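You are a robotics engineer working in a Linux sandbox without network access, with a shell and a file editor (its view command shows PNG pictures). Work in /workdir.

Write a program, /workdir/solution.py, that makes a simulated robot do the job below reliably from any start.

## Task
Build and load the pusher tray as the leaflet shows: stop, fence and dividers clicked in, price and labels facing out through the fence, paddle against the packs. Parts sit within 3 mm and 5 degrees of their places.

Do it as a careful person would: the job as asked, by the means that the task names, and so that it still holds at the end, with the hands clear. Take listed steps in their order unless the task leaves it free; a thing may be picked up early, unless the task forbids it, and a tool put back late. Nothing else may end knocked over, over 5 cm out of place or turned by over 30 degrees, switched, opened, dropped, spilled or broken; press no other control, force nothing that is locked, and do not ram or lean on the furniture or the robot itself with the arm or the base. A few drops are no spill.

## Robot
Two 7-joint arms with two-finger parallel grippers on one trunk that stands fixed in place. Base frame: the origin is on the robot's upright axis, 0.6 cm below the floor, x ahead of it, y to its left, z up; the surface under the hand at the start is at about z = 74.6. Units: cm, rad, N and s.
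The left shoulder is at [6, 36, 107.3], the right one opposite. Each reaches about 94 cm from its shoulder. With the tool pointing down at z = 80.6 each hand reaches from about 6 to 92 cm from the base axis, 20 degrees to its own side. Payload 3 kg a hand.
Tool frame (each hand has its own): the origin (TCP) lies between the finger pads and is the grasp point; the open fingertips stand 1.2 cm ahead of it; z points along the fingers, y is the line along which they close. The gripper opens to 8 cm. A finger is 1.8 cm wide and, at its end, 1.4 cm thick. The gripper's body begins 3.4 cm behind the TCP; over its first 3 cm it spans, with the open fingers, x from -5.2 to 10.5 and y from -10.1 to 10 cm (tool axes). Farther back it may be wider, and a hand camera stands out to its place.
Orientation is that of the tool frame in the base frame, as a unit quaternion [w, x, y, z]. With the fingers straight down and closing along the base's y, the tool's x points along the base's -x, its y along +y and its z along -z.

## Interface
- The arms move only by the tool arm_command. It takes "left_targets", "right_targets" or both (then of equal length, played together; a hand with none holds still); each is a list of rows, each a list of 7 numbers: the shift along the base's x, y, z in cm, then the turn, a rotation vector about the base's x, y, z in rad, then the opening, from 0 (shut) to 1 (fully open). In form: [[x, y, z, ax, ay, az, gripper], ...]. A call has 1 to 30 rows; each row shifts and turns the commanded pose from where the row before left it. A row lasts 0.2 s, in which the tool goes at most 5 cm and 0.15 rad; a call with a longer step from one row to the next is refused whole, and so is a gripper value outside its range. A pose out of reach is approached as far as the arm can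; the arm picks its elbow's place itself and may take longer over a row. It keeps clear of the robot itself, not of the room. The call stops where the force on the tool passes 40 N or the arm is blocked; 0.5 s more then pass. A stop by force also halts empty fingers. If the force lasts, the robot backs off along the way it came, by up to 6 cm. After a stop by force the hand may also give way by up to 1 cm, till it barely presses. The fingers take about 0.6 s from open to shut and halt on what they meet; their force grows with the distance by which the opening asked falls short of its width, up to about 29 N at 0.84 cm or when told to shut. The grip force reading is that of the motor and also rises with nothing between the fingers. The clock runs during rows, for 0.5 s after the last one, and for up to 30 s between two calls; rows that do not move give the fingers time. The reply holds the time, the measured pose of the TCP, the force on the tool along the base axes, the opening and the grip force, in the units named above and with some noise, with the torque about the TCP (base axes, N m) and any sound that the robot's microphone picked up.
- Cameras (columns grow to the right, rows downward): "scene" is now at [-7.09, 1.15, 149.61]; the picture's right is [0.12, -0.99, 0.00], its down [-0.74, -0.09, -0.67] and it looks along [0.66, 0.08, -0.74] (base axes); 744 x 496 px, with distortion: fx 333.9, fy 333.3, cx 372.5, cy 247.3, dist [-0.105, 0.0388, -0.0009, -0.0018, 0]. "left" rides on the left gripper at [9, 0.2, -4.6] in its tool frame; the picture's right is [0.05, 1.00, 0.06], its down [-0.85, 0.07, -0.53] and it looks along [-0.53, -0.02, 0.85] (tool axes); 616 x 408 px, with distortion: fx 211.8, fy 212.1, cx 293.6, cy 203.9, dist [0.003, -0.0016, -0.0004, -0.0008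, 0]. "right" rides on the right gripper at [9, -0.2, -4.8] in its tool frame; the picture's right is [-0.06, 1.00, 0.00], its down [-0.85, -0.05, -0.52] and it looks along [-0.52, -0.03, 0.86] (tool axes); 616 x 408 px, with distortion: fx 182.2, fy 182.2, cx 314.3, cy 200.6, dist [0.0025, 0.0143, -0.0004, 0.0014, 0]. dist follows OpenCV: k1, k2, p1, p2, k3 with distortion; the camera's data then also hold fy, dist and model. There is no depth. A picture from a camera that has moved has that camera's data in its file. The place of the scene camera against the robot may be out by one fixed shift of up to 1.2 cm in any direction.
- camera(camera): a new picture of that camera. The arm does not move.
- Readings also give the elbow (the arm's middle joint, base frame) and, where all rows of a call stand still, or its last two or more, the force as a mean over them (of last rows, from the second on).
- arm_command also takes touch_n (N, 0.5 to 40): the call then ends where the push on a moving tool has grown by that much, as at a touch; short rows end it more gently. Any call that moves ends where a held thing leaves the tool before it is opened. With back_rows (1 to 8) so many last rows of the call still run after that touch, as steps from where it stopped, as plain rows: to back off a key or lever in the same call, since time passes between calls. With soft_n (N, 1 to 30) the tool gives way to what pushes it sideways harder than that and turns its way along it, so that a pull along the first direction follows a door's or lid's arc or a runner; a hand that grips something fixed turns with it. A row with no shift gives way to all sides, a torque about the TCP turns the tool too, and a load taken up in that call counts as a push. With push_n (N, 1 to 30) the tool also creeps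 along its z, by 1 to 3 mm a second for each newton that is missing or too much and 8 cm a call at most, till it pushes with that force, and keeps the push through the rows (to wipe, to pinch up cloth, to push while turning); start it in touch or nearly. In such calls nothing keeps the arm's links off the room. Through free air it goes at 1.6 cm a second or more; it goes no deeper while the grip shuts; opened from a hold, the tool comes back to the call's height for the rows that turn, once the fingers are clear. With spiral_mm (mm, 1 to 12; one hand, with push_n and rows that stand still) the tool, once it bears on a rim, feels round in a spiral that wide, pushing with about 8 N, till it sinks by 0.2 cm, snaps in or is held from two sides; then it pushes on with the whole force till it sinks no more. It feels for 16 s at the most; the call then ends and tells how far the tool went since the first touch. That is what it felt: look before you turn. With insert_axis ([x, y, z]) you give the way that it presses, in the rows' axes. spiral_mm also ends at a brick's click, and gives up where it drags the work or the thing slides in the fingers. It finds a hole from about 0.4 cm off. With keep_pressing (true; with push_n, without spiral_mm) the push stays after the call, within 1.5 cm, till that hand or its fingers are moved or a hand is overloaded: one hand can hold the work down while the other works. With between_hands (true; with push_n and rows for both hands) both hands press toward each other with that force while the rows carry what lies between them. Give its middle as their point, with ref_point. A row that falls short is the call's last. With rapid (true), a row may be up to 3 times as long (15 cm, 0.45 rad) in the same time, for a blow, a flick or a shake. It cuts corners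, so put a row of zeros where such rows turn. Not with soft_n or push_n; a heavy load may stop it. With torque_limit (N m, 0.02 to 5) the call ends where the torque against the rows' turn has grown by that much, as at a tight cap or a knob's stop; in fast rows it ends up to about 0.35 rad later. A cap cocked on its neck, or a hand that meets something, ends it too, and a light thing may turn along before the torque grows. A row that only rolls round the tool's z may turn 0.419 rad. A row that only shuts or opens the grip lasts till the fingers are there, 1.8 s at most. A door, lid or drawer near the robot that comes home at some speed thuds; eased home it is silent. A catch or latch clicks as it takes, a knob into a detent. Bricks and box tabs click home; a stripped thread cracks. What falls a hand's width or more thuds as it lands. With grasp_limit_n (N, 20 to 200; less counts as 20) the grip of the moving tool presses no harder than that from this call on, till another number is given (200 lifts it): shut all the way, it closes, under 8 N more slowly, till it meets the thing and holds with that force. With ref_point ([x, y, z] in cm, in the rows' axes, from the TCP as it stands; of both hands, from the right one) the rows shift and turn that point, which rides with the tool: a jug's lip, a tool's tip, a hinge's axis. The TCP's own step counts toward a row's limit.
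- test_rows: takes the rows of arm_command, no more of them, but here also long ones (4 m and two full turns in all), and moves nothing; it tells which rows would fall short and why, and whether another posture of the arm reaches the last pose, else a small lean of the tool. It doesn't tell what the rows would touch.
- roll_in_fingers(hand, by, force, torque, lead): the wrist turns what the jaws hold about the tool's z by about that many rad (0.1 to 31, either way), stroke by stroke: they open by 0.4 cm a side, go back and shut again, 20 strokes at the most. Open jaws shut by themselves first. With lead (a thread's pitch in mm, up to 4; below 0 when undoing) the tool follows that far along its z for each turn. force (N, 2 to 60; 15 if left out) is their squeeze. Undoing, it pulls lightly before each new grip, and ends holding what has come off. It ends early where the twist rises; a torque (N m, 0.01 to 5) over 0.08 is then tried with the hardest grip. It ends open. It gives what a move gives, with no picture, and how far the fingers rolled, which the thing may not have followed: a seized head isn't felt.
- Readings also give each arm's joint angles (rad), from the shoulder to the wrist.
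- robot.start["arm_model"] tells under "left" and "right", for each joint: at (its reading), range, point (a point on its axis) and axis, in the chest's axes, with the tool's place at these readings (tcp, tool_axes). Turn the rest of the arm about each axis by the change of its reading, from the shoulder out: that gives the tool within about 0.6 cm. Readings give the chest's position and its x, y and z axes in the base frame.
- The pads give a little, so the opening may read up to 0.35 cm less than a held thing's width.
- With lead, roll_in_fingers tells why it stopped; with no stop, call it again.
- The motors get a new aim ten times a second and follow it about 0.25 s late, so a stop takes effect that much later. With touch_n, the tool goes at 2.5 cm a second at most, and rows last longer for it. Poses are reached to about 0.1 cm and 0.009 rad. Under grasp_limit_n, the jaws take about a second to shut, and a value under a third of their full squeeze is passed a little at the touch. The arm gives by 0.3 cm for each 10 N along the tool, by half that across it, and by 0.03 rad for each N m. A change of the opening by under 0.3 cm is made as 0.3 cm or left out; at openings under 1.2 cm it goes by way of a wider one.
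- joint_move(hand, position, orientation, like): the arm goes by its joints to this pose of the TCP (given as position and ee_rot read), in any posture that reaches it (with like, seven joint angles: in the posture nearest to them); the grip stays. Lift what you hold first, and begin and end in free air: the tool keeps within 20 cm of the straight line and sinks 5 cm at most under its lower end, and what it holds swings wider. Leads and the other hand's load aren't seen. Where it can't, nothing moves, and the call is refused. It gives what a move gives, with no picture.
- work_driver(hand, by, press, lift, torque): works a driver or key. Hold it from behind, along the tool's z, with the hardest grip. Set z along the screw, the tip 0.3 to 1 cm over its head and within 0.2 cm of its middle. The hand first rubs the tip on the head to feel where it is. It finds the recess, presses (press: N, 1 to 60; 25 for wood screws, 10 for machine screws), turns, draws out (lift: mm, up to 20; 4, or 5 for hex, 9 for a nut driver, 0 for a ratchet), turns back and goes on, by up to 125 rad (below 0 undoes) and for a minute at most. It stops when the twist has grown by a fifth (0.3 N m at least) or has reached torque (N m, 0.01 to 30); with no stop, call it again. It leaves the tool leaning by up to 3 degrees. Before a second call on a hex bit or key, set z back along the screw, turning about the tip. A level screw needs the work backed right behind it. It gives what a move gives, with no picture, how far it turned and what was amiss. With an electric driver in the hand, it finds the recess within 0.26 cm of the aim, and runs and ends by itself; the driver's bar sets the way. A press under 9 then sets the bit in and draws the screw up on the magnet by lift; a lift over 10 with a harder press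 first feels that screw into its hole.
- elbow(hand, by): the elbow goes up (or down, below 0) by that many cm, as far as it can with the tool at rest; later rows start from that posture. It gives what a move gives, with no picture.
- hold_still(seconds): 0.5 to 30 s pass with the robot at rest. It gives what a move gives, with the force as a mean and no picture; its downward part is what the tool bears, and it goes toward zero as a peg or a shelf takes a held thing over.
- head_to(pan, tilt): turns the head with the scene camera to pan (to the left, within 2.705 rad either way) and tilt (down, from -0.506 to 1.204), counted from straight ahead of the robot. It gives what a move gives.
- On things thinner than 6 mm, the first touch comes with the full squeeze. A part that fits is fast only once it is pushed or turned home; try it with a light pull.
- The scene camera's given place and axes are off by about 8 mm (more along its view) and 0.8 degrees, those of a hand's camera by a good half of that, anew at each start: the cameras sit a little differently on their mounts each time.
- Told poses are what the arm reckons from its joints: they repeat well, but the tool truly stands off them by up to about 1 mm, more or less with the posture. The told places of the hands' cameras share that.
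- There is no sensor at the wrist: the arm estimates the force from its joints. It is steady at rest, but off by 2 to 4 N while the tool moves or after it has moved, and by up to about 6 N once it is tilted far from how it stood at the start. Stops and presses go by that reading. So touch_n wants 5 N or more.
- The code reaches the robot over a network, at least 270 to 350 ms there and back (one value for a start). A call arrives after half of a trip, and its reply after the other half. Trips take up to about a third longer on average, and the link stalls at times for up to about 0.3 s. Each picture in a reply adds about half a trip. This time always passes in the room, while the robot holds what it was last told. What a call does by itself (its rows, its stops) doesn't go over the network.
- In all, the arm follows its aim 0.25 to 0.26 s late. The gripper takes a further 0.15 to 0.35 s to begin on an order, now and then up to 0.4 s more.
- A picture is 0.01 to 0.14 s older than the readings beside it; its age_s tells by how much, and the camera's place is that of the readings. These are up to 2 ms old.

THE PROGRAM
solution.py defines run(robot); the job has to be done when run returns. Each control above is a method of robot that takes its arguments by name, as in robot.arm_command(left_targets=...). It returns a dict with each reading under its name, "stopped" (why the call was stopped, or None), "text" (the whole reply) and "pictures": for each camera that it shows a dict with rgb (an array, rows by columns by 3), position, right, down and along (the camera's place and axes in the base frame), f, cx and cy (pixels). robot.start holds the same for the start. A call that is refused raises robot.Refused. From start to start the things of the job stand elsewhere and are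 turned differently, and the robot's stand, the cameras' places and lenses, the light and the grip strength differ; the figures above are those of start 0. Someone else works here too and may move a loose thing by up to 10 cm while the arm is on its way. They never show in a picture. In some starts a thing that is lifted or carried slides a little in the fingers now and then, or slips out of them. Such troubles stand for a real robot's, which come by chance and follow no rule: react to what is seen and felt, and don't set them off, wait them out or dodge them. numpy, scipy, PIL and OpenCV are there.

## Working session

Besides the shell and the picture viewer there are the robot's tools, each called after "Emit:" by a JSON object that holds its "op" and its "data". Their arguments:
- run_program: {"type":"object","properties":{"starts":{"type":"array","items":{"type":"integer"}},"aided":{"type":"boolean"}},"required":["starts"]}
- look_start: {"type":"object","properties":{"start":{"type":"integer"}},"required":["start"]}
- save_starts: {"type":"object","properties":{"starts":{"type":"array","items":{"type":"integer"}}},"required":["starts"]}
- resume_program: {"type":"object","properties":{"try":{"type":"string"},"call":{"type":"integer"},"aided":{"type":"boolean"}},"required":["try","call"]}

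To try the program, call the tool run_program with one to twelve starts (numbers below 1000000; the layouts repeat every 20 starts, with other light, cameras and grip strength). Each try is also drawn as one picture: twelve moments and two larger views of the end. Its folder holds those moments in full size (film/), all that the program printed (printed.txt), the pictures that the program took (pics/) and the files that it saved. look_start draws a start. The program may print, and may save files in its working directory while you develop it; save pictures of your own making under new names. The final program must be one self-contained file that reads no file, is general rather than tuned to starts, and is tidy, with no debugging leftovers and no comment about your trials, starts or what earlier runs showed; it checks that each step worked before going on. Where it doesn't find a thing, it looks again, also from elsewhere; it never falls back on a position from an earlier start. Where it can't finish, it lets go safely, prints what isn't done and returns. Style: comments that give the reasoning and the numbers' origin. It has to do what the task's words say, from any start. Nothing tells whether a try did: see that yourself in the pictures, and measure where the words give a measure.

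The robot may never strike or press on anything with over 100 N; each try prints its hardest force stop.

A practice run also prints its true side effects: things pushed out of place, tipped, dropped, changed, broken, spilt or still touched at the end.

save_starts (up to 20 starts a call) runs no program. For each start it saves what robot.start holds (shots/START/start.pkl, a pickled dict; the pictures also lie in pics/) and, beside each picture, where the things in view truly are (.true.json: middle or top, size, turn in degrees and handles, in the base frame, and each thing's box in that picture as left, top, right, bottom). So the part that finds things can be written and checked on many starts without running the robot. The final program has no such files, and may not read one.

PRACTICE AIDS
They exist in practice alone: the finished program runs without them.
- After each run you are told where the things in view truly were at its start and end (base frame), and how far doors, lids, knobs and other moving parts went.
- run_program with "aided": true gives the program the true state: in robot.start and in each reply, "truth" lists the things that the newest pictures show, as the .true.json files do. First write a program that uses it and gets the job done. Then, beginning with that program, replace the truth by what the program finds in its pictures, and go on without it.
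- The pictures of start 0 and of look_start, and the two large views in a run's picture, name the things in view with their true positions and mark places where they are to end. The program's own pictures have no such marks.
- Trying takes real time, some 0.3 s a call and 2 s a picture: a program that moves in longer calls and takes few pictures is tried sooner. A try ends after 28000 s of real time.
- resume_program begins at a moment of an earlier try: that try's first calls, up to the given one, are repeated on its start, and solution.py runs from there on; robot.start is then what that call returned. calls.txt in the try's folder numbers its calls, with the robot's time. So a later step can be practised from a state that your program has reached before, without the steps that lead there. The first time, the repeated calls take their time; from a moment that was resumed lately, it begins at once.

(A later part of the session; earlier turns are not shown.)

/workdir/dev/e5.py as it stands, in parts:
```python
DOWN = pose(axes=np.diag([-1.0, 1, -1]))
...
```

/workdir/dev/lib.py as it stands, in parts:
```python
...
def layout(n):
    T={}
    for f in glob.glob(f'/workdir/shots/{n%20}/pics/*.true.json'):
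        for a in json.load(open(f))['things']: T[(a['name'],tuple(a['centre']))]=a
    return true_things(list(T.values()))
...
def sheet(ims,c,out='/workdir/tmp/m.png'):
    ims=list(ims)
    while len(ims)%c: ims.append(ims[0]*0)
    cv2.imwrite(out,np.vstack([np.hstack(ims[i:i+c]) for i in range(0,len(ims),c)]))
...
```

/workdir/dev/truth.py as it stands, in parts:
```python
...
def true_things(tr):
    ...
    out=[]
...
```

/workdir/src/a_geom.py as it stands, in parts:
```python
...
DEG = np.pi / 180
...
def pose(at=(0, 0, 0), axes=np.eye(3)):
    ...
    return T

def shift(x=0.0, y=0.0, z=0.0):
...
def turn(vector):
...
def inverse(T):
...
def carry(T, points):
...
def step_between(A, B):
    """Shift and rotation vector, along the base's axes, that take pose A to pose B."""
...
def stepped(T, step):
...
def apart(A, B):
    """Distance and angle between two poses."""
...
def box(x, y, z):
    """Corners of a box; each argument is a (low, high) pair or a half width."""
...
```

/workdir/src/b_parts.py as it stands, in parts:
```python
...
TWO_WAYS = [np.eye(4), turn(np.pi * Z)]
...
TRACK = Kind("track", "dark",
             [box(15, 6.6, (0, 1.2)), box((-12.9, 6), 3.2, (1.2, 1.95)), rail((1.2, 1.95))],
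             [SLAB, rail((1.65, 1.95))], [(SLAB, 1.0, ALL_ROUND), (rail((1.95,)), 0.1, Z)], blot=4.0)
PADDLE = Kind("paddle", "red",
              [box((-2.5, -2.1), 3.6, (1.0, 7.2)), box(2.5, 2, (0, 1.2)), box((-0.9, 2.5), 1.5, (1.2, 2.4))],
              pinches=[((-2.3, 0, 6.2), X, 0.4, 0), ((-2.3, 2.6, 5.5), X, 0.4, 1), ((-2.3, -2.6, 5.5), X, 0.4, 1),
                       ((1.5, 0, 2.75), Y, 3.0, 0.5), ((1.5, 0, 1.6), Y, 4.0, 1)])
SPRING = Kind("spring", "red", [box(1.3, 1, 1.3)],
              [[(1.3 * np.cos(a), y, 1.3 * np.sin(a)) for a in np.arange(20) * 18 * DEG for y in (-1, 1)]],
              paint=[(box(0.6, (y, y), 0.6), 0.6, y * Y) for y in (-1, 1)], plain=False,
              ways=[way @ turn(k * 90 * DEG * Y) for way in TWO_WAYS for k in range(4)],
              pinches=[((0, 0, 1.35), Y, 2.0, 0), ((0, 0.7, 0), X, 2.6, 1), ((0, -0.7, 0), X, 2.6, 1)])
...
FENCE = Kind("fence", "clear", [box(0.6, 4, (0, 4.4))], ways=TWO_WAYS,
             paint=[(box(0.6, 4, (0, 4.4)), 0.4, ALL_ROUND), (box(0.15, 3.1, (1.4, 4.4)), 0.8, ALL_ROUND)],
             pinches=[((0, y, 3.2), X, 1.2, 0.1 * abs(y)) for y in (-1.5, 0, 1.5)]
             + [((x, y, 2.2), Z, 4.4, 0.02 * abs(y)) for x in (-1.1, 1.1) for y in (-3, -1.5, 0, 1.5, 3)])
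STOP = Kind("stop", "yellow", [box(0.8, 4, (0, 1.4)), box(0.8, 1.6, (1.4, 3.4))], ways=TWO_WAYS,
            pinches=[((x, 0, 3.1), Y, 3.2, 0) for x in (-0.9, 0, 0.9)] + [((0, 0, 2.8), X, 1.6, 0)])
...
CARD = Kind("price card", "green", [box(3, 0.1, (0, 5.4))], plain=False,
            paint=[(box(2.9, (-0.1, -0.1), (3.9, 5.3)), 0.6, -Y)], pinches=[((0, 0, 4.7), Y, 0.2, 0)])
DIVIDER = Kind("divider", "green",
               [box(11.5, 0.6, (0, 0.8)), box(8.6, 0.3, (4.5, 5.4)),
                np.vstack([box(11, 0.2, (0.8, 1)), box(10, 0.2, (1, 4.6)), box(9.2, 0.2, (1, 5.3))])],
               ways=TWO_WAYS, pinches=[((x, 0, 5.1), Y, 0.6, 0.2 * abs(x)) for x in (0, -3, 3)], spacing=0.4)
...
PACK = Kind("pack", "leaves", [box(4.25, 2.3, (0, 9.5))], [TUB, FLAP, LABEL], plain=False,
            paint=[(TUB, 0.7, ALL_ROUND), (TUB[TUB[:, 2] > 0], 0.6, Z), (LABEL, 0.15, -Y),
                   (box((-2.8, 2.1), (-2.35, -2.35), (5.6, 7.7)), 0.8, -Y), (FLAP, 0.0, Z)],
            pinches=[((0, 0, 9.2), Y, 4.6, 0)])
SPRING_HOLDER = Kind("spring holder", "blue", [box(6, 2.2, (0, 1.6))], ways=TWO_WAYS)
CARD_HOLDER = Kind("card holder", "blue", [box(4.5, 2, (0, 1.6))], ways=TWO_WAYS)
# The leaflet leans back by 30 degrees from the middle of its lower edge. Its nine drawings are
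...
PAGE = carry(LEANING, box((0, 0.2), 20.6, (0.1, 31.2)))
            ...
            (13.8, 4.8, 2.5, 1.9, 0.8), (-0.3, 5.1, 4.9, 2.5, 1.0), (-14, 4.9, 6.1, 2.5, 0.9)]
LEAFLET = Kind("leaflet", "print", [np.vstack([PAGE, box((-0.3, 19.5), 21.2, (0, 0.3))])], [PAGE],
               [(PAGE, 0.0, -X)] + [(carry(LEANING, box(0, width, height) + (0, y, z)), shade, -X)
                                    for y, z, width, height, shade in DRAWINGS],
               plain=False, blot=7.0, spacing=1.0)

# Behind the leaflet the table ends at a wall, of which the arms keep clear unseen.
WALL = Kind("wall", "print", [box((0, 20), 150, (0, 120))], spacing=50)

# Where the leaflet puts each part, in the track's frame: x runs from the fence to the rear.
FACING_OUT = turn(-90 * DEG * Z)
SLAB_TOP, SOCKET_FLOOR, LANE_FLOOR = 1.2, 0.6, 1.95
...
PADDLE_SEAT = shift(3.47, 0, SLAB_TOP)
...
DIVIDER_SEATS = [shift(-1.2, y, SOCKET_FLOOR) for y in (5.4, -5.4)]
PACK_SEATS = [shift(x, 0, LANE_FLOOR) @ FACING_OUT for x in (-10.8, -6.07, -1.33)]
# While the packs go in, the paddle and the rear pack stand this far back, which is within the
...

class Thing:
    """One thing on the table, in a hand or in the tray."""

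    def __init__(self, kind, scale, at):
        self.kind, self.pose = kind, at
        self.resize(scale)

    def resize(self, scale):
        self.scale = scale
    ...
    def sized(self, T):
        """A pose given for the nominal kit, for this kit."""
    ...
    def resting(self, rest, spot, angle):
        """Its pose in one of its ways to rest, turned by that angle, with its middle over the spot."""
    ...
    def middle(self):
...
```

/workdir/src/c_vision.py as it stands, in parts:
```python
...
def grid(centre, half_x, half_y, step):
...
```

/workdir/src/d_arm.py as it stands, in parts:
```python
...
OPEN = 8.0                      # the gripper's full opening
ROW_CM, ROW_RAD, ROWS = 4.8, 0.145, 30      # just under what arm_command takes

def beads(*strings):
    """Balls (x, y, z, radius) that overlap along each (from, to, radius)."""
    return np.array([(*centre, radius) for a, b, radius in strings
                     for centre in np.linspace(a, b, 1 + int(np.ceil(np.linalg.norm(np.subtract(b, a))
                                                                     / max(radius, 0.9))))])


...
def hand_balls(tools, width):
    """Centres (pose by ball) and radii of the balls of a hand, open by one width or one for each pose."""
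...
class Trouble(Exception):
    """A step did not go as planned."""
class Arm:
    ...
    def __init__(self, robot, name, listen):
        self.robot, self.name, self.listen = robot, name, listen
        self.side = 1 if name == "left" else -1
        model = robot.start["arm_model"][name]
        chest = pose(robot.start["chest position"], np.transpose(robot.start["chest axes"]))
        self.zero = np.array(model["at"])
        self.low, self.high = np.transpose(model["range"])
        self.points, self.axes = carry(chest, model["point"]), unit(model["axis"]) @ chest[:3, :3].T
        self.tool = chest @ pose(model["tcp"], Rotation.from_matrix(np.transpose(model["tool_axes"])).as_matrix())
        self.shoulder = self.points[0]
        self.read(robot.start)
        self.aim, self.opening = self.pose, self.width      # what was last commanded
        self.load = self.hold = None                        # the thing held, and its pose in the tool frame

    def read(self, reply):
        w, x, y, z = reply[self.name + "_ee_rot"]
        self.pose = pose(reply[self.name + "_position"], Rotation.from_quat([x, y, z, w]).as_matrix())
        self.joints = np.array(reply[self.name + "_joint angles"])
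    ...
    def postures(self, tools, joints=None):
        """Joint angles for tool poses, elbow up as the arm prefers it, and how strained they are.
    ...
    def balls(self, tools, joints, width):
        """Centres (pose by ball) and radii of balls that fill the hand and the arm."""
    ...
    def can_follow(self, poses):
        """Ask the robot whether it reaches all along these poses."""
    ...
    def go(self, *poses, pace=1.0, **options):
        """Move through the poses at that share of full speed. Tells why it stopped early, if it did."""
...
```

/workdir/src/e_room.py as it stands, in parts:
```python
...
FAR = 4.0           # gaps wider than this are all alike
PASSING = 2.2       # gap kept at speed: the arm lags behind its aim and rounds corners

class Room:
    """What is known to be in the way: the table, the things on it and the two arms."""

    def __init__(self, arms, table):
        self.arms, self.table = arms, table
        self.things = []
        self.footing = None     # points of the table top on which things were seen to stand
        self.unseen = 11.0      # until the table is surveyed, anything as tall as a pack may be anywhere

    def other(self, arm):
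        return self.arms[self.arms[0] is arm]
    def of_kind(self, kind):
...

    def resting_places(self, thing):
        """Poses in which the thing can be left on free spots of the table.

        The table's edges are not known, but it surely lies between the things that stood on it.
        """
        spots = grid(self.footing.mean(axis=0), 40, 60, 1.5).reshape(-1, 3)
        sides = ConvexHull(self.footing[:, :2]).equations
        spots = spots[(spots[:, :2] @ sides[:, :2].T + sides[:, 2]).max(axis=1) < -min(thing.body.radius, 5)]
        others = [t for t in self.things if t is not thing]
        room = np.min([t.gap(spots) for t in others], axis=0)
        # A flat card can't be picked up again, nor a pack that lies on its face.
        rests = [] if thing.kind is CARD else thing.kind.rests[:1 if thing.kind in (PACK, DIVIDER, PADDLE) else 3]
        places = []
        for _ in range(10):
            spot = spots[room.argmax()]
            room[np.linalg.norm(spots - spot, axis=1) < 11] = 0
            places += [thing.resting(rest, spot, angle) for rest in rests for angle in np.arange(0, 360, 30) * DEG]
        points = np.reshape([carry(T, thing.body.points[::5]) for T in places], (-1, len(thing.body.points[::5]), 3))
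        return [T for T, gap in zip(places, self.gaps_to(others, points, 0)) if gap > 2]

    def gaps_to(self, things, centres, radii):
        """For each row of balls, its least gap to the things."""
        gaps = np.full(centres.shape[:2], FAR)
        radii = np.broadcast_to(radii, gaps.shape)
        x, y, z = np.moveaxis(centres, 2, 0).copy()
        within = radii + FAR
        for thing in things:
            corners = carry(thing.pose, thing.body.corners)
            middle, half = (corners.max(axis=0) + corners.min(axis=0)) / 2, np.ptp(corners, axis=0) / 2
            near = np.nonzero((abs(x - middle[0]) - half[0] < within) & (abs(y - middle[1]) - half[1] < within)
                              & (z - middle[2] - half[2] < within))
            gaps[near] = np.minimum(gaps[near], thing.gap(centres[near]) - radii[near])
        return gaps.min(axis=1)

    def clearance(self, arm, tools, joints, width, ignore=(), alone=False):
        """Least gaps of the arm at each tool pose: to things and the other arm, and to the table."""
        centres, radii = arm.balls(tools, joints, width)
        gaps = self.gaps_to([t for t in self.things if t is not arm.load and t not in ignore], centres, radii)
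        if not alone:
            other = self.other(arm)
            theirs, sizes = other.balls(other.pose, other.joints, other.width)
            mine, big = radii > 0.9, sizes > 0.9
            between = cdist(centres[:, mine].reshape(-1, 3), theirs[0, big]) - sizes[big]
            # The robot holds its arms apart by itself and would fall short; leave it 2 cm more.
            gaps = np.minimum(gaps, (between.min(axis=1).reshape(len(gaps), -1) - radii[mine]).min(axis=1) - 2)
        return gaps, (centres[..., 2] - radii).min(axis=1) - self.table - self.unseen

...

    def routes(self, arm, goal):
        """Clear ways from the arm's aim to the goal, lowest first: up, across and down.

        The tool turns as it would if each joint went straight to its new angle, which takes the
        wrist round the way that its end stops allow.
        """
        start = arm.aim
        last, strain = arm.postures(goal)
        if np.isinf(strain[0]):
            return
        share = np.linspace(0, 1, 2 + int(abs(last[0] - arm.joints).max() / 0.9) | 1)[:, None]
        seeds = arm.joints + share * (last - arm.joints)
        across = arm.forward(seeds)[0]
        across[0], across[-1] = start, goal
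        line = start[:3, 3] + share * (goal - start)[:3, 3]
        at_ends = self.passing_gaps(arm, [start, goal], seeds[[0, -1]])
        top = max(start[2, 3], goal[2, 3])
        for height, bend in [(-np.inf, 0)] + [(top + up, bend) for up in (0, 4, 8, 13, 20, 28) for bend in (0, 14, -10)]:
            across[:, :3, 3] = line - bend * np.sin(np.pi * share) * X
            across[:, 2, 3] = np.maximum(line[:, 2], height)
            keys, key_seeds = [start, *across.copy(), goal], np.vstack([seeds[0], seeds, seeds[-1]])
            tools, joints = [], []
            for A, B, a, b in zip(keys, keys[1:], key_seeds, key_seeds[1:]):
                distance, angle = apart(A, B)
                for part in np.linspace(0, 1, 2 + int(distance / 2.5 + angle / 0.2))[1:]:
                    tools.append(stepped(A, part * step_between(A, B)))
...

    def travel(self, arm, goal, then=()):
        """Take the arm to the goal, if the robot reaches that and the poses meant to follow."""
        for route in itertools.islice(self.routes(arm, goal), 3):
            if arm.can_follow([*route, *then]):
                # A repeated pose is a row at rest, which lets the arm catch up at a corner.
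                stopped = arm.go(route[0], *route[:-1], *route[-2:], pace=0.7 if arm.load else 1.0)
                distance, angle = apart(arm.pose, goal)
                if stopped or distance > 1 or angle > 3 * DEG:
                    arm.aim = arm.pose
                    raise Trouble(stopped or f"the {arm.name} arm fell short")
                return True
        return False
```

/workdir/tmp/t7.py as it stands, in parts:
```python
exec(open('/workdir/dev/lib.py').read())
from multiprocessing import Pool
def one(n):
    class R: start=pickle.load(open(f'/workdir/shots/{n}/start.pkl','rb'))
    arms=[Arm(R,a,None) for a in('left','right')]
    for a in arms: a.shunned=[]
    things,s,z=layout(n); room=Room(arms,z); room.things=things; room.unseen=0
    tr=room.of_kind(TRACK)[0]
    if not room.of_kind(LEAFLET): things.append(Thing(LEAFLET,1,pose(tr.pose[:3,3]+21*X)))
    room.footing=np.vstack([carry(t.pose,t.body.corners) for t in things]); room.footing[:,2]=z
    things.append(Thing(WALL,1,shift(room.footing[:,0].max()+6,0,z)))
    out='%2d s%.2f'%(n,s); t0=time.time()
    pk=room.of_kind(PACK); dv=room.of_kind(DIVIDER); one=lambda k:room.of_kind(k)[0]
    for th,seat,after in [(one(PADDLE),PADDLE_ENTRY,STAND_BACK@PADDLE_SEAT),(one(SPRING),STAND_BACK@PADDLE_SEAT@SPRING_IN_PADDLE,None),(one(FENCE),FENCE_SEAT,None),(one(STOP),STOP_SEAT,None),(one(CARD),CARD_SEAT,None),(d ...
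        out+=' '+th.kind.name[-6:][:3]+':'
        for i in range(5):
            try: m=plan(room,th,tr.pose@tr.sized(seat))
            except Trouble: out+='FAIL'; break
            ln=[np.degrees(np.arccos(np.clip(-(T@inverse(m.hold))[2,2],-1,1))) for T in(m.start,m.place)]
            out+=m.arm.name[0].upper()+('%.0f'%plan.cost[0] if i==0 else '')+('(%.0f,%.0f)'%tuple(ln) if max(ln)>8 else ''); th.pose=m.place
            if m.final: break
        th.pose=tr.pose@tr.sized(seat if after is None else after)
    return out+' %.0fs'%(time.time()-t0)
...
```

```bash
cd /workdir && cat > tmp/t8.py <<'E'
exec(open('/workdir/dev/lib.py').read())
def top(things,size=480):
    im=np.full((400,size,3),255,np.uint8); k=4
    f=lambda p:np.int32(np.c_[size/2-p[:,1]*k,400-(p[:,0]-18)*k])
    for t in things:
        for s in t.body.solids:
            cv2.polylines(im,[cv2.convexHull(f(carry(t.pose,s.corners)))],True,{'red':(0,0,255),'yellow':(0,180,220),'green':(0,140,0),'blue':(255,0,0),'clear':(200,200,0),'leaves':(0,220,0)}.get(t.kind.colour,(0,0,0)),1)
    return im
ims=[]
for n in map(int,sys.argv[1:]):
    things,s,z=layout(n); im=top(things); cv2.putText(im,str(n),(5,20),0,.7,(0,0,0),2); ims.append(im)
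    print(n,[(t.kind.name,t.middle[:2].round().tolist()) for t in things if t.kind in(TRACK,CARD,SPRING,LEAFLET)])
sheet(ims,3)
E
python tmp/t8.py 3 5 6 9 14 16 17 18 19
```

```text
3 [('track', [73.0, -3.0]), ('spring', [63.0, -25.0]), ('price card', [79.0, 40.0])]
5 [('track', [66.0, -10.0]), ('spring', [63.0, -36.0]), ('price card', [55.0, 25.0])]
6 [('track', [56.0, 1.0]), ('spring', [45.0, -31.0]), ('price card', [53.0, 26.0]), ('leaflet', [81.0, 6.0])]
9 [('track', [56.0, 6.0]), ('spring', [44.0, -22.0]), ('price card', [63.0, 41.0]), ('leaflet', [79.0, -7.0])]
14 [('track', [61.0, 4.0]), ('spring', [52.0, -30.0]), ('price card', [91.0, 25.0]), ('leaflet', [87.0, -13.0])]
16 [('track', [62.0, -1.0]), ('spring', [64.0, -36.0]), ('price card', [62.0, 22.0]), ('leaflet', [85.0, 8.0])]
17 [('track', [73.0, -13.0]), ('spring', [59.0, -35.0]), ('price card', [50.0, -30.0]), ('leaflet', [97.0, -19.0])]
18 [('track', [76.0, -11.0]), ('spring', [60.0, -37.0]), ('price card', [81.0, 21.0]), ('leaflet', [95.0, -24.0])]
19 [('track', [62.0, -7.0]), ('spring', [48.0, -33.0]), ('price card', [54.0, 26.0])]
```

View /workdir/tmp/m.png

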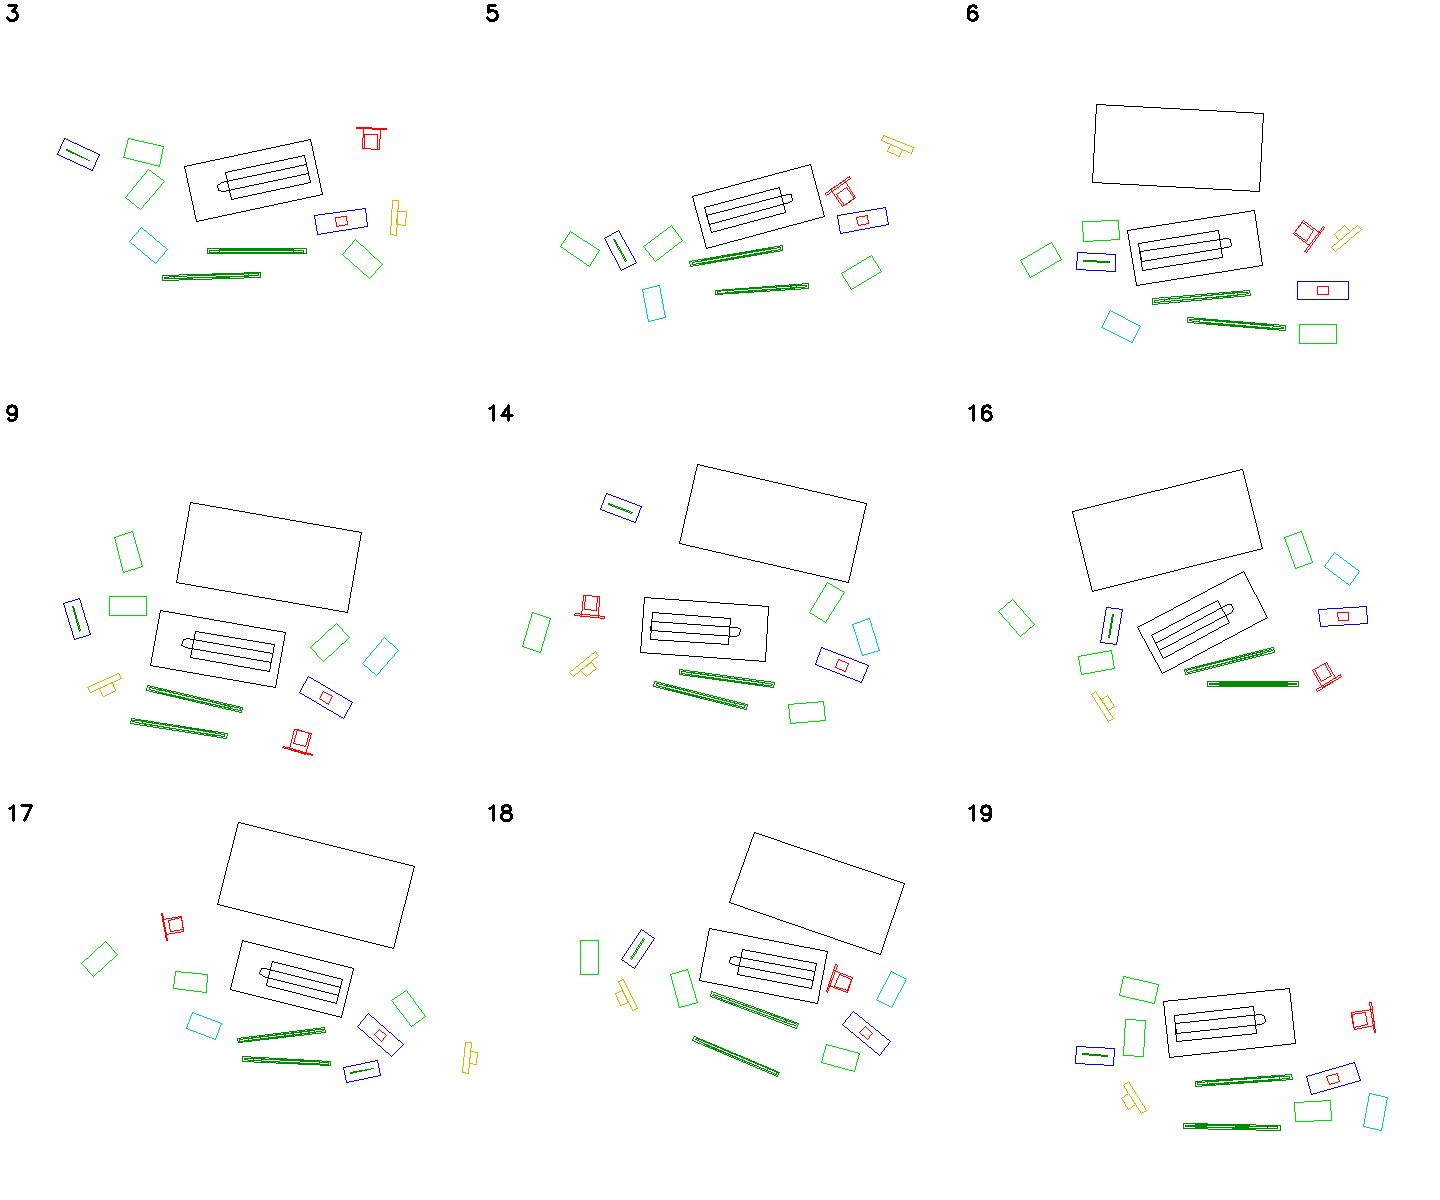

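```bash
cd /workdir && cat > src/f_plan.py <<'E'
# ---------------------------------------------------------------------------------------------
# Choosing grasps. A thing that lies on the wrong face, or within the wrong arm's reach, is set
# down on the way and taken anew; a pack that leaves the hand no room is set aside first.
# ---------------------------------------------------------------------------------------------

SLACK = 0.6         # least room between open fingers and a thing, both sides together
BRUSHING = 0.6      # a hand that comes nearer than this to a pack might knock it over
DETOUR = 4.0        # cost of one more move; a barely usable grasp costs about as much

# grasp: the tool's pose in the thing's frame as it lies. hold: the thing's pose in the shut hand.
Move = collections.namedtuple("Move", "arm grasp hold width place final blockers")


class Grasps:
    """Tool poses in a thing's frame, each with the width between the fingers and a cost."""

    def __init__(self, rows):
        self.tools, self.widths, self.costs = map(np.array, zip(*rows))


def pinches_of(thing):
    """Each pinch of the thing, from all round its closing axis, as far as the thing leaves room."""
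    pad = np.array([(x, 0, z) for x in np.linspace(-0.8, 0.8, 7) for z in np.linspace(-0.4, 1.1, 7)])
    for point, axis, width, cost in thing.kind.pinches:
        width, ahead = width * thing.scale, np.roll(axis, 1)
        tools = [thing.sized(pose(point, np.c_[np.cross(y, ahead), y, ahead])) @ turn(angle * Y)
                 for y in (axis, -axis) for angle in np.arange(0, 360, 5) * DEG]
        centres, radii = hand_balls(tools, width + 0.2)
        for tool, gap in zip(tools, (thing.body.gap(centres) - radii).min(axis=1)):
            covered = (thing.body.gap(carry(tool, pad + (width / 2 - 0.05) * Y)) < 0).mean() if gap > 0.03 else 0
            if covered > 0.2:
                yield tool, width, cost + (1 - covered) ** 2


def grasp_costs(room, thing, grasps, places, movable=(), wanted=True):
    """Cost of each grasp (place by arm by grasp) with the thing at each place; infinite where it can't be."""
    tools = np.reshape(places, (-1, 1, 4, 4)) @ grasps.tools
    costs = np.full((len(places), 2, len(grasps.tools)), np.inf)
    # The hand comes and leaves straight from above, so the fingers have to close about level.
    lean = np.arccos(np.clip(-tools[..., 2, 2], -1, 1))
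    place, grasp = np.nonzero(wanted & (lean < 73 * DEG) & (abs(tools[..., 2, 1]) < 0.4))
    centres, radii = hand_balls(tools[place, grasp], grasps.widths[grasp] + SLACK)
    over_table = (centres[..., 2] - radii).min(axis=1) - room.table
    usable = over_table > 0.1
    gaps = np.zeros(len(place))
    gaps[usable] = room.gaps_to([t for t in room.things if t not in (thing, *movable)], centres[usable], radii)
    usable &= gaps > 0.05
    if not usable.any():
        return costs
    place, grasp, centres = place[usable], grasp[usable], centres[usable]
    base = grasps.costs[grasp] + lean[place, grasp] ** 2 + 0.3 / (gaps[usable] + 0.1) + 0.1 / over_table[usable]
    for other in movable:
        gaps = room.gaps_to([other], centres, radii)
        base += np.where(gaps < BRUSHING, DETOUR, 0.2 * (FAR - gaps))
    for number, arm in enumerate(room.arms):
        joints, strain = arm.postures(tools[place, grasp])
        links, sizes = arm.balls(tools[place, grasp], joints, 0)
        links, sizes = links[:, len(radii):], sizes[len(radii):]
        gaps = np.minimum(room.gaps_to(room.things, links, sizes), (links[..., 2] - sizes).min(axis=1) - room.table)
        for T in arm.shunned:       # what went wrong once is not tried again while there is another way
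            strain += 2 * (np.linalg.norm((tools[place, grasp] - T) * [3, 3, 3, 1], axis=(1, 2)) < 1)
        costs[place, number, grasp] = np.where(gaps > 1, base + 1.5 * strain, np.inf)
    return costs


def ways_to_take(thing):
    """How the thing may be taken to lie, in its own frame, and at what cost."""
    yield from ((way, 0) for way in thing.kind.ways)
    if thing.kind is CARD:
        # At the very end of the arm's reach the hand has to lean across the card. The fingers
        # then tip the card, and its light holder rocks a little till the card is out.
        pinch = thing.sized(pose(CARD.pinches[0][0]))
        for angle in (-20, -15, -10, -5, 5, 10, 15, 20):
            yield pinch @ turn(angle * DEG * X) @ inverse(pinch), abs(angle) * DETOUR / 5


def plan(room, thing, goal, movable=()):
    """The next move on the cheapest way that takes the thing to the goal or, with none, out of the way."""
    holder = room.holder(thing)
    rows = list(pinches_of(thing))
    grasps = Grasps(rows + [(inverse(holder.hold), holder.width, 0)] if holder else rows)
    ways, extra = map(np.array, zip(*ways_to_take(thing)))
    if holder:
        take = np.full((1, 2, len(grasps.tools)), np.inf)
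        take[0, room.arms.index(holder), -1] = 0
    else:
        take = grasp_costs(room, thing, grasps, thing.pose @ ways, movable) + extra[:, None, None]

    if goal is None:
        places = goals = room.resting_places(thing)
        onward = grasp_costs(room, thing, grasps, places, (), np.isfinite(take).any(axis=(0, 1)))
        onward += np.reshape([room.crowding(thing, T) for T in places], (-1, 1, 1))
    else:
        places = goals = [goal @ way for way in thing.kind.ways]
        onward = put = grasp_costs(room, thing, grasps, goals, movable)
        # A single stop needs only the grasps that work at either end; more stops need them all.
        at_ends = np.isfinite(np.concatenate([take, put])).any(axis=(0, 1))
        for stops, wanted, worth in ((1, at_ends, 1.5 * DETOUR), (3, True, 3.5 * DETOUR)):
            if (take.min(axis=0) + onward.min(axis=0)).min() > worth:
                rests = room.resting_places(thing)
                there = grasp_costs(room, thing, grasps, rests, movable, wanted)
                places, onward = goals + rests, put
                for _ in range(stops):
                    remaining = (there + onward.min(axis=0)).min(axis=(1, 2)) + DETOUR
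                    onward = np.concatenate([put, there + remaining[:, None, None]])

    total = take.min(axis=0) + onward.min(axis=0, initial=np.inf)
    if np.isinf(total.min()):
        raise Trouble(f"there is no way to move the {thing.kind.name}")
    arm, grasp = np.unravel_index(total.argmin(), total.shape)
    way, place, tool = ways[take[:, arm, grasp].argmin()], onward[:, arm, grasp].argmin(), grasps.tools[grasp]
    hand = hand_balls([thing.pose @ way @ tool, places[place] @ tool], grasps.widths[grasp] + SLACK)
    plan.cost = (total.min(), take[:, arm, grasp].min())  # DEV
    return Move(room.arms[arm], way @ tool, inverse(tool), grasps.widths[grasp], places[place], place < len(goals),
                [other for other in movable if room.gaps_to([other], *hand).min() < BRUSHING])
E
python - <<'E'
p='/workdir/src/e_room.py'; s=open(p).read()
old=s[s.index("    def resting_places"):s.index("    def gaps_to")]
s=s.replace(old,'''    def resting_places(self, thing):
        """Poses in which the thing can be left on free spots of the table.

        The table's edges are not known, but it surely lies between the things that stood on it.
        """
        spots = grid(self.footing.mean(axis=0), 40, 60, 1.5).reshape(-1, 3)
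        sides = ConvexHull(self.footing[:, :2]).equations
        spots = spots[(spots[:, :2] @ sides[:, :2].T + sides[:, 2]).max(axis=1) < -1.5]
        room = np.min([t.gap(spots) for t in self.things], axis=0)
        # A flat card can't be picked up again, nor a pack that lies on its face.
        rests = [] if thing.kind is CARD else thing.kind.rests[:1 if thing.kind in (PACK, DIVIDER, PADDLE) else 3]
        places = []
        for _ in range(12):
            spot = spots[room.argmax()]
            room[np.linalg.norm(spots - spot, axis=1) < 10] = 0
            places += [thing.resting(rest, spot, angle) for rest in rests for angle in np.arange(0, 360, 30) * DEG]
        points = thing.body.points[::5]
        gaps = self.gaps_to([t for t in self.things if t is not thing],
                            np.reshape([carry(T, points) for T in places], (-1, len(points), 3)), 0)
        return [T for T, gap in zip(places, gaps) if gap > 2]

    def crowding(self, thing, place):
        """How much the thing would hinder a hand, 10 cm wide to each side, at the other parts."""
        middle = carry(place, thing.body.middle)
        return sum(max(0, 17 - t.gap(middle)) / 2 for t in self.things
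                   if t is not thing and t.kind in (TRACK, PADDLE, SPRING, FENCE, STOP, CARD, DIVIDER))

''')
open(p,'w').write(s)
p='/workdir/src/b_parts.py'; s=open(p).read()
old=s[s.index("PACK_SEATS = "):s.index("class Thing")]
s=s.replace(old,'''PACK_SEATS = [shift(x, 0, LANE_FLOOR) @ FACING_OUT for x in (-10.85, -6.08, -1.3)]


''')
open(p,'w').write(s)
p='/workdir/tmp/t7.py'; s=open(p).read()
s=s.replace("STAND_BACK@","").replace(",(one(PADDLE),PADDLE_SEAT,None)","")
old=s[s.index("        for i in range(5):"):s.index("        th.pose=tr.pose@tr.sized(seat if")]
s=s.replace(old,'''        for i in range(7):
            try:
                m=plan(room,th,tr.pose@tr.sized(seat),[p for p in loose if p is not th])
                if m.blockers:
                    b=m.blockers[0]; m=plan(room,b,None); b.pose=m.place; out+='[%s%.0f]'%(m.arm.name[0],plan.cost[0]); continue
            except Trouble: out+='FAIL'; break
            ln=[np.degrees(np.arccos(np.clip(-T[2,2],-1,1))) for T in(th.pose@m.grasp,m.place@inverse(m.hold))]
            out+=m.arm.name[0].upper()+'%.0f'%plan.cost[0]+('(%.0f,%.0f)'%tuple(ln) if max(ln)>8 else '')+('~%.0f'%(apart(m.grasp,inverse(m.hold))[1]/DEG) if th.kind is CARD else ''); th.pose=m.place
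            if m.final: break
        if th in loose: loose.remove(th)
''')
s=s.replace("one=lambda k","loose=list(pk); one=lambda k")
open(p,'w').write(s)
E
OMP_NUM_THREADS=1 timeout 550 python tmp/t7.py
```

```text
 0 s0.98 pad:R0 spr:R2 fen:R11(25,65)R3(60,30) sto:R9R4(30,60) e c:L1~0 ivi:R1 ivi:R1 pac:L0 pac:L0 pac:L1(10,10) 6s
 1 s0.97 pad:R0 spr:L2 fen:L10(50,40)R2(50,40) sto:R4(50,40) e c:R1~0 ivi:L1 ivi:L1 pac:L0 pac:L0 pac:L1 2s
 2 s0.98 pad:L0 spr:R2 fen:R14(20,70)R4(70,20) sto:R12(15,15)R5(55,35) e c:R1~0 ivi:L1 ivi:L1 pac:L0 pac:L0 pac:L1 8s
 3 s1.07 pad:R1(10,10) spr:L5(45,45) fen:R15R10(35,55)R3(70,20) sto:R7(50,40)R1 e c:FAIL ivi:R1 ivi:R1(10,10) pac:L2(35,35) pac:L0 pac:R1 22s
 4 s1.07 pad:L1 spr:L2 fen:R11(25,65)R3(65,25) sto:R13[r0]L3(35,55) e c:L1~0 ivi:R1 ivi:L1 pac:L0 pac:L1 pac:L1 10s
 5 s1.02 pad:R0 spr:R4(35,35) fen:L11(35,55)L3(45,45) sto:R3(20,70) e c:[r0]R4(30,30)~0 ivi:R1 ivi:L1 pac:R0 pac:R0 pac:L1 9s
 6 s1.07 pad:R0 spr:[l0]L1 fen:R9(35,55)R2(60,30) sto:R3(50,40) e c:[r0]R1~0 ivi:L1 ivi:R1(15,15) pac:R0 pac:L0 pac:L1 6s
 7 s1.03 pad:R0 spr:L2 fen:R10(35,55)R3(70,20) sto:R7(20,70) e c:L1~0 ivi:L1 ivi:L1 pac:L0 pac:R0 pac:L1 6s
 8 s0.94 pad:L0 spr:L2 fen:R10(30,60)L3(30,60) sto:[r0]L3(35,55) e c:L1~0 ivi:R1 ivi:L2(15,15) pac:L0 pac:R0 pac:L1 12s
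 9 s1.06 pad:L0 spr:L2 fen:R10(35,55)L3(70,20) sto:R7(30,60)R1 e c:[l1]L1~0 ivi:R1 ivi:R1 pac:L0 pac:R0 pac:R1 8s
10 s0.95 pad:L0 spr:[l2]R2 fen:L10(50,40)L3(50,40) sto:R5(55,35) e c:L1~0 ivi:L1 ivi:R1 pac:R0 pac:L0 pac:L1 10s
11 s1.04 pad:L0 spr:L1 fen:R11(25,65)R3(55,35) sto:R11R6(35,55) e c:R1~0 ivi:R1 ivi:L1 pac:L0 pac:L0 pac:L1 6s
12 s0.99 pad:R0 spr:R2 fen:R12(50,40)L5(55,35) sto:R6(20,70) e c:L4~0 ivi:L1 ivi:R1(10,10) pac:L0 pac:L0 pac:L1 4s
13 s0.94 pad:L0 spr:L3 fen:R12(50,40)L5(45,45) sto:[r0]L8(50,40)L1 e c:L1~0 ivi:R1(10,10) ivi:L1 pac:L0 pac:R0 pac:R1 9s
14 s1.04 pad:L0 spr:R3(15,15) fen:R11(30,60)L3(45,45) sto:R6(45,45) e c:L15(25,20)~15 ivi:L1 ivi:L1 pac:L0 pac:R0 pac:L1 9s
15 s1.06 pad:L0 spr:L2 fen:L9(35,55)L2(45,45) sto:R4(55,35) e c:L1~0 ivi:R1 ivi:L1 pac:R0 pac:L2(20,20) pac:L1 7s
16 s0.99 pad:L0 spr:R2 fen:R10(25,65)R3(70,20) sto:[r0]R4(50,40) e c:L1~0 ivi:L1(10,10) ivi:R1(10,10) pac:R0 pac:R0 pac:L1 9s
17 s0.96 pad:L5(15,15)R0 spr:[r0]R2 fen:L11(45,45)R3(55,35) sto:R7(50,40)R1 e c:R1~0 ivi:R1 ivi:R1 pac:R0 pac:L1(20,20) pac:L2(25,25) 10s
18 s1.00 pad:R0 spr:[l9]R2 fen:R9(35,55)R2(65,25) sto:[l6]L10(35,55)L3(15,15) e c:FAIL ivi:R1(10,10) ivi:R1 pac:L3(40,40) pac:R0 pac:R1 8s
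19 s1.05 pad:R0 spr:R2(10,10) fen:R13(35,55)[l0]R2(70,20) sto:R3(50,40) e c:R1~0 ivi:L1 ivi:L1 pac:L0 pac:L0 pac:L1 13s
```

```bash
cd /workdir && python - <<'E'
p='/workdir/src/b_parts.py'; s=open(p).read()
old=s[s.index("# Behind the leaflet the table ends"):s.index("# Where the leaflet puts each part")]
s=s.replace(old,"\n")
s=s.replace('''[box(4.5, 2, (0, 1.6))], ways=TWO_WAYS)''','''[box(4.5, 2, (0, 1.6))], ways=TWO_WAYS,
                   pinches=[((x, 0, 1.7), Y, 4.0, 0) for x in (-4, -3, 3, 4)])''')
s=s.replace('''        self.kind, self.pose = kind, at
''','''        self.kind, self.pose = kind, at
        self.base = None        # the thing that it sits in, if it is not on the bare table
''')
s=s.replace("[np.vstack([PAGE, box((-0.3, 19.5), 21.2, (0, 0.3))])], [PAGE]","[np.vstack([PAGE * 1.03 - 0.5 * X, box((0, 19.5), 21.4, (0, 0.3))])], [PAGE]")
open(p,'w').write(s)

p='/workdir/src/d_arm.py'; s=open(p).read()
s=s.replace('''and its pose in the tool frame
''','''and its pose in the tool frame
        self.shunned = []                                   # tool poses at which something went wrong
        # Beside the table and high up, the hand is out of the other's way and of the scene camera's.
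        self.parking = shift(38, 62 * self.side, 110) @ turn(0.6 * self.side * Z) @ DOWN
''')
s=s.replace('''

def beads(''','''DOWN = pose(axes=np.diag([-1.0, 1, -1]))    # fingers down, camera toward the robot


def beads(''',1)
s+='''
    def aim_for(self, goal):
        """What to command for that goal, given how far the tool now stands off its aim."""
        return stepped(self.aim, step_between(self.pose, goal))

    def settle(self, goal, within=0.03):
        """Take out the millimetre by which friction in the joints leaves the tool short of its aim."""
        for _ in range(5):
            distance, angle = apart(self.pose, goal)
            if max(distance, 8 * angle) < within or distance > 0.6:
                break
            self.go(stepped(self.aim, 0.8 * step_between(self.pose, goal)))

    def feel(self, goal, step=0.12, force=6):
        """Go toward the goal by that step a row, till something is touched. Tells whether it was."""
        for _ in range(4):
            before = self.pose
            if not self.go(goal, pace=step / ROW_CM, touch_n=force):
                return False
            # The force is only estimated, so a touch counts once the tool can't get on.
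            if apart(before, self.pose)[0] < 0.1 or self.width < 0.05 and self.load:
                break
        return True
'''
open(p,'w').write(s)

p='/workdir/src/e_room.py'; s=open(p).read()
s=s.replace('''        self.footing = None     # points of the table top on which things were seen to stand
        self.unseen = 11.0      # until the table is surveyed, anything as tall as a pack may be anywhere
''','''        self.footing = box((20, 110), 50, (table,))     # the part of the table on which the kit lies
        self.unseen = TALLEST   # until the table is surveyed, a pack may be anywhere
''')
s=s.replace('''

class Room:''','''TALLEST = 11.0      # no part of the kit stands higher


class Room:''')
s=s.replace('''    def resting_places(self''','''    def move(self, thing, to):
        """Note that a thing, with all that sits in it, is now at that pose."""
        for rider in self.things:
            if rider.base is thing:
                self.move(rider, to @ inverse(thing.pose) @ rider.pose)
        thing.pose = to

    def besides(self, thing):
        """All things but this one and what sits in it."""
        return [t for t in self.things if thing is None or thing not in (t, t.base)]

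    def resting_places(self''')
s=s.replace("rests[:1 if thing.kind in (PACK, DIVIDER, PADDLE) else 3]","rests[:3 if thing.kind in (FENCE, STOP) else 1]")
s=s.replace('''        """For each row of balls, its least gap to the things."""
        gaps = np.full(centres.shape[:2], FAR)
        radii = np.broadcast_to(radii, gaps.shape)
        x, y, z = np.moveaxis(centres, 2, 0).copy()
''','''        """For each row of balls, its least gap to the things and to the room around the table."""
        x, y, z = np.moveaxis(centres, 2, 0).copy()
        radii = np.broadcast_to(radii, x.shape)
        # There may be a wall right behind the kit, and signs as tall as the leaflet on the next tables.
        low, high = self.footing.min(axis=0), self.footing.max(axis=0)
        aside, height = np.maximum(low[1] - y, y - high[1]), z - self.table
        around = np.minimum(high[0] + 8 - x, np.maximum(height - 30, 0.37 * height - 0.93 * (aside - 11)))
        gaps = np.minimum(around - radii, FAR)
''')
old=s[s.index("    def clearance"):s.index("    def routes")]
s=s.replace(old,'''    def gaps_to_other_arm(self, arm, centres, radii):
        other = self.other(arm)
        theirs, sizes = other.balls(other.pose, other.joints, other.width)
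        mine, big = radii > 0.9, sizes > 0.9
        between = cdist(centres[:, mine].reshape(-1, 3), theirs[0, big]) - sizes[big]
        # The robot holds its arms apart by itself and would fall short; leave it 2 cm more.
        return (between.min(axis=1).reshape(len(centres), -1) - radii[mine]).min(axis=1) - 2

    def passing_gaps(self, arm, tools, joints):
        """Least gaps of the arm, with what it holds, to everything else, for each tool pose."""
        others = self.besides(arm.load)
        centres, radii = arm.balls(tools, joints, max(arm.width, arm.opening))
        gaps = [self.gaps_to(others, centres, radii), self.gaps_to_other_arm(arm, centres, radii),
                (centres[..., 2] - radii).min(axis=1) - self.table - self.unseen]
        if arm.load:
            points = np.array([carry(T @ arm.hold, arm.load.body.points[::3]) for T in tools])
            gaps += [self.gaps_to(others, points, 0), points[..., 2].min(axis=1) - self.table]
        return np.min(gaps, axis=0)

''')
s=s.replace('''        top = max(start[2, 3], goal[2, 3])
''','''        top = max(start[2, 3], goal[2, 3])
''')
old=s[s.index("    def travel"):]
s=s.replace(old,'''    def travel(self, arm, goal, then=()):
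        """Take the arm to the goal, if there is a way and it reaches the poses meant to follow."""
        for route in itertools.islice(self.routes(arm, goal), 3):
            if arm.can_follow([*route, *then]):
                # A repeated pose is a row at rest, which lets the arm catch up at a corner.
                stopped = arm.go(route[0], *route[:-1], *route[-2:], pace=0.6 if arm.load else 1.0)
                distance, angle = apart(arm.pose, goal)
                if stopped or distance > 1 or angle > 3 * DEG:
                    arm.aim = arm.pose
                    raise Trouble(stopped or f"the {arm.name} arm fell short")
                return True
        return False

    def park(self, arm):
        if apart(arm.aim, arm.parking)[0] > 1 and not self.travel(arm, arm.parking):
            arm.feel(shift(z=8) @ arm.aim, step=0.5, force=10)
            if not self.travel(arm, arm.parking):
                raise Trouble(f"the {arm.name} arm has no way out")

    def make_way(self, arm, tools):
        """Park the other arm if it is near any of these tool poses."""
        joints = arm.postures(tools)[0]
        if self.gaps_to_other_arm(arm, *arm.balls(tools, joints, OPEN)).min() < PASSING:
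            self.park(self.other(arm))

    def bring(self, arm, goal, then=()):
        """Travel, with the other arm out of the way; an empty hand may start afresh from its parking place."""
        self.make_way(arm, [goal, *then])
        for first in (None, self.other(arm), None if arm.load else arm):
            if first:
                self.park(first)
            if self.travel(arm, goal, then):
                return
        arm.shunned += [goal, *then]
        raise Trouble(f"the {arm.name} arm has no clear way")
''')
open(p,'w').write(s)

p='/workdir/src/f_plan.py'; s=open(p).read()
old=s[s.index("def plan("):s.index("    holder = room.holder(thing)")]
s=s.replace(old,'''def plan(room, thing, goals, drawbacks=0, movable=()):
    """The next move on the cheapest way that takes the thing to one of the goals, each with its drawback."""
''')
old=s[s.index("    if goal is None:"):s.index("    total = take.min(axis=0)")]
s=s.replace(old,'''    places = goals
    onward = put = grasp_costs(room, thing, grasps, goals, movable) + np.reshape(drawbacks, (-1, 1, 1))
    # A single stop needs only the grasps that work at either end; more stops need them all.
    at_ends = np.isfinite(np.concatenate([take, put])).any(axis=(0, 1))
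    for stops, wanted, worth in ((1, at_ends, DETOUR), (3, True, 3 * DETOUR)):
        if (take.min(axis=0) + onward.min(axis=0, initial=np.inf)).min() > take.min() + put.min(initial=np.inf) + worth:
            rests = room.resting_places(thing)
            there = grasp_costs(room, thing, grasps, rests, movable, wanted)
            places, onward = goals + rests, put
            for _ in range(stops):
                remaining = (there + onward.min(axis=0)).min(axis=(1, 2)) + DETOUR
                onward = np.concatenate([put, there + remaining[:, None, None]])

''')
s+='''

def handing_places(room, card, goal):
    """Places for the card's holder from which one hand can take the card to the goal, with their costs."""
    grasps, places = Grasps(pinches_of(card)), room.resting_places(card.base)
    take = grasp_costs(room, card, grasps, [T @ inverse(card.base.pose) @ card.pose for T in places])
    return places, (take + grasp_costs(room, card, grasps, [goal])).min(axis=(1, 2))
'''
open(p,'w').write(s)

p='/workdir/tmp/t7.py'; s=open(p).read()
s=s.replace("    things.append(Thing(WALL,1,shift(room.footing[:,0].max()+6,0,z)))\n","    room.of_kind(CARD)[0].base=room.of_kind(CARD_HOLDER)[0]\n")
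s=s.replace("m=plan(room,th,tr.pose@tr.sized(seat),[p","m=plan(room,th,[tr.pose@tr.sized(seat)@w for w in th.kind.ways],0,[p")
s=s.replace("m=plan(room,b,None)","pl=room.resting_places(b); m=plan(room,b,pl,[room.crowding(b,T) for T in pl])")
s=s.replace("except Trouble: out+='FAIL'; break","""except Trouble:
                out+='FAIL'
                if th.kind is not CARD: break
                m=plan(room,th.base,*handing_places(room,th,tr.pose@tr.sized(seat)),loose); room.move(th.base,m.place); out+='<%s%.0f %d>'%(m.arm.name[0],plan.cost[0],len(m.blockers)); continue""")
open(p,'w').write(s)
E
OMP_NUM_THREADS=1 timeout 550 python tmp/t7.py
```

```text
 0 s0.98 pad:R0 spr:R2 fen:R11(25,65)R3(60,30) sto:R9R4(30,60) e c:L1~0 ivi:R1 ivi:R1 pac:L0 pac:L0 pac:L1(10,10) 6s
 1 s0.97 pad:R0 spr:L2 fen:L10(50,40)R2(50,40) sto:R4(50,40) e c:R1~0 ivi:L1 ivi:L1 pac:L0 pac:L0 pac:L1 2s
 2 s0.98 pad:L0 spr:R2 fen:L15(50,40)[l0]R2(40,50) sto:R13(15,15)R6(55,35) e c:R1~0 ivi:L1 ivi:L1 pac:L0(15,15) pac:L0 pac:L1 27s
 3 s1.07 pad:R1(10,10) spr:L5(45,45) fen:R15R10(35,55)R3(70,20) sto:R12R7(35,55)R1 e c:FAIL<l3 0>R1~0 ivi:R1 ivi:R1(10,10) pac:L2(35,35) pac:L0 pac:R1 31s
 4 s1.07 pad:L1 spr:L2 fen:R11(25,65)R4(70,20) sto:R13[r0]L3(35,55) e c:L1~0 ivi:R1 ivi:L1 pac:L0 pac:L1 pac:L1 10s
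 5 s1.02 pad:R0 spr:R4(35,35) fen:L11(35,55)L3(45,45) sto:R3(20,70) e c:[r0]R4(30,30)~0 ivi:R1 ivi:L1 pac:R0 pac:R0 pac:L1 9s
 6 s1.07 pad:R0 spr:[l0]L1 fen:R9(35,55)R2(60,30) sto:R3(50,40) e c:[r0]R1~0 ivi:L1 ivi:R1(15,15) pac:R0 pac:L0 pac:L1 7s
 7 s1.03 pad:R0 spr:L2 fen:R10(35,55)R3(70,20) sto:R7(20,70) e c:L1~0 ivi:L1 ivi:L1 pac:L0 pac:R0 pac:L1 7s
 8 s0.94 pad:L0 spr:L2 fen:R10(35,55)L3(30,60) sto:[r0]L3(35,55) e c:L1~0 ivi:R1 ivi:L2(15,15) pac:L0 pac:R0 pac:L1 12s
 9 s1.06 pad:L0 spr:L2 fen:R10(35,55)L3(70,20) sto:R7(30,60)L1 e c:[l1]L1~0 ivi:R1 ivi:R1 pac:L0 pac:R0 pac:R1 8s
10 s0.95 pad:L0 spr:[l2]R2 fen:L10(50,40)L3(50,40) sto:R10(25,65)L1 e c:L1~0 ivi:L1 ivi:R1 pac:R0 pac:L0 pac:L1 12s
11 s1.04 pad:L0 spr:L1 fen:R11(25,65)R3(55,35) sto:R11R6(35,55) e c:R1~0 ivi:R1 ivi:L1 pac:L0 pac:L0 pac:L1 8s
12 s0.99 pad:R0 spr:R2 fen:R15(30,60)[r2][r2]R3(35,55) sto:R9R4(50,40) e c:FAIL<r5 0>R1~0 ivi:R1(10,10) ivi:R1(10,10) pac:R0 pac:R2(10,10) pac:R1 20s
13 s0.94 pad:L0 spr:L3 fen:R12(40,50)L5(45,45) sto:[r0]L8(50,40)L1 e c:L1~0 ivi:R1(10,10) ivi:L1 pac:L0 pac:R0 pac:R1 9s
14 s1.04 pad:L0 spr:R3(15,15) fen:R11(30,60)L3(45,45) sto:R6(45,45) e c:L15(25,20)~15 ivi:L1 ivi:L1 pac:L0 pac:R0 pac:L1 9s
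15 s1.06 pad:L0 spr:L2 fen:L9(35,55)L2(45,45) sto:R9(30,60)R1 e c:L1~0 ivi:R1 ivi:L1 pac:R0 pac:L2(20,20) pac:L1 11s
16 s0.99 pad:L0 spr:R2 fen:R11(25,65)R4(70,20) sto:[r0]R4(50,40) e c:L1~0 ivi:L1(10,10) ivi:R1(10,10) pac:R0 pac:R0 pac:L1 6s
17 s0.96 pad:L5(15,15)R0 spr:[r0]R2 fen:L11(45,45)R3(55,35) sto:R12R7(50,40)R1 e c:R1~0 ivi:R1 ivi:R1 pac:R0 pac:L1(20,20) pac:L2(25,25) 15s
18 s1.00 pad:R0 spr:[l9]R2 fen:R9(35,55)R2(65,25) sto:[l4]L11(35,55)L3(15,15) e c:FAIL<l4 0>R4~0 ivi:R1(10,10) ivi:R1 pac:L3(40,40) pac:R0 pac:R1 11s
19 s1.05 pad:R0 spr:R2(10,10) fen:R13(35,55)[l0]R2(65,25) sto:R3(50,40) e c:R1~0 ivi:L1 ivi:L1 pac:L0 pac:L0 pac:L1 7s
```

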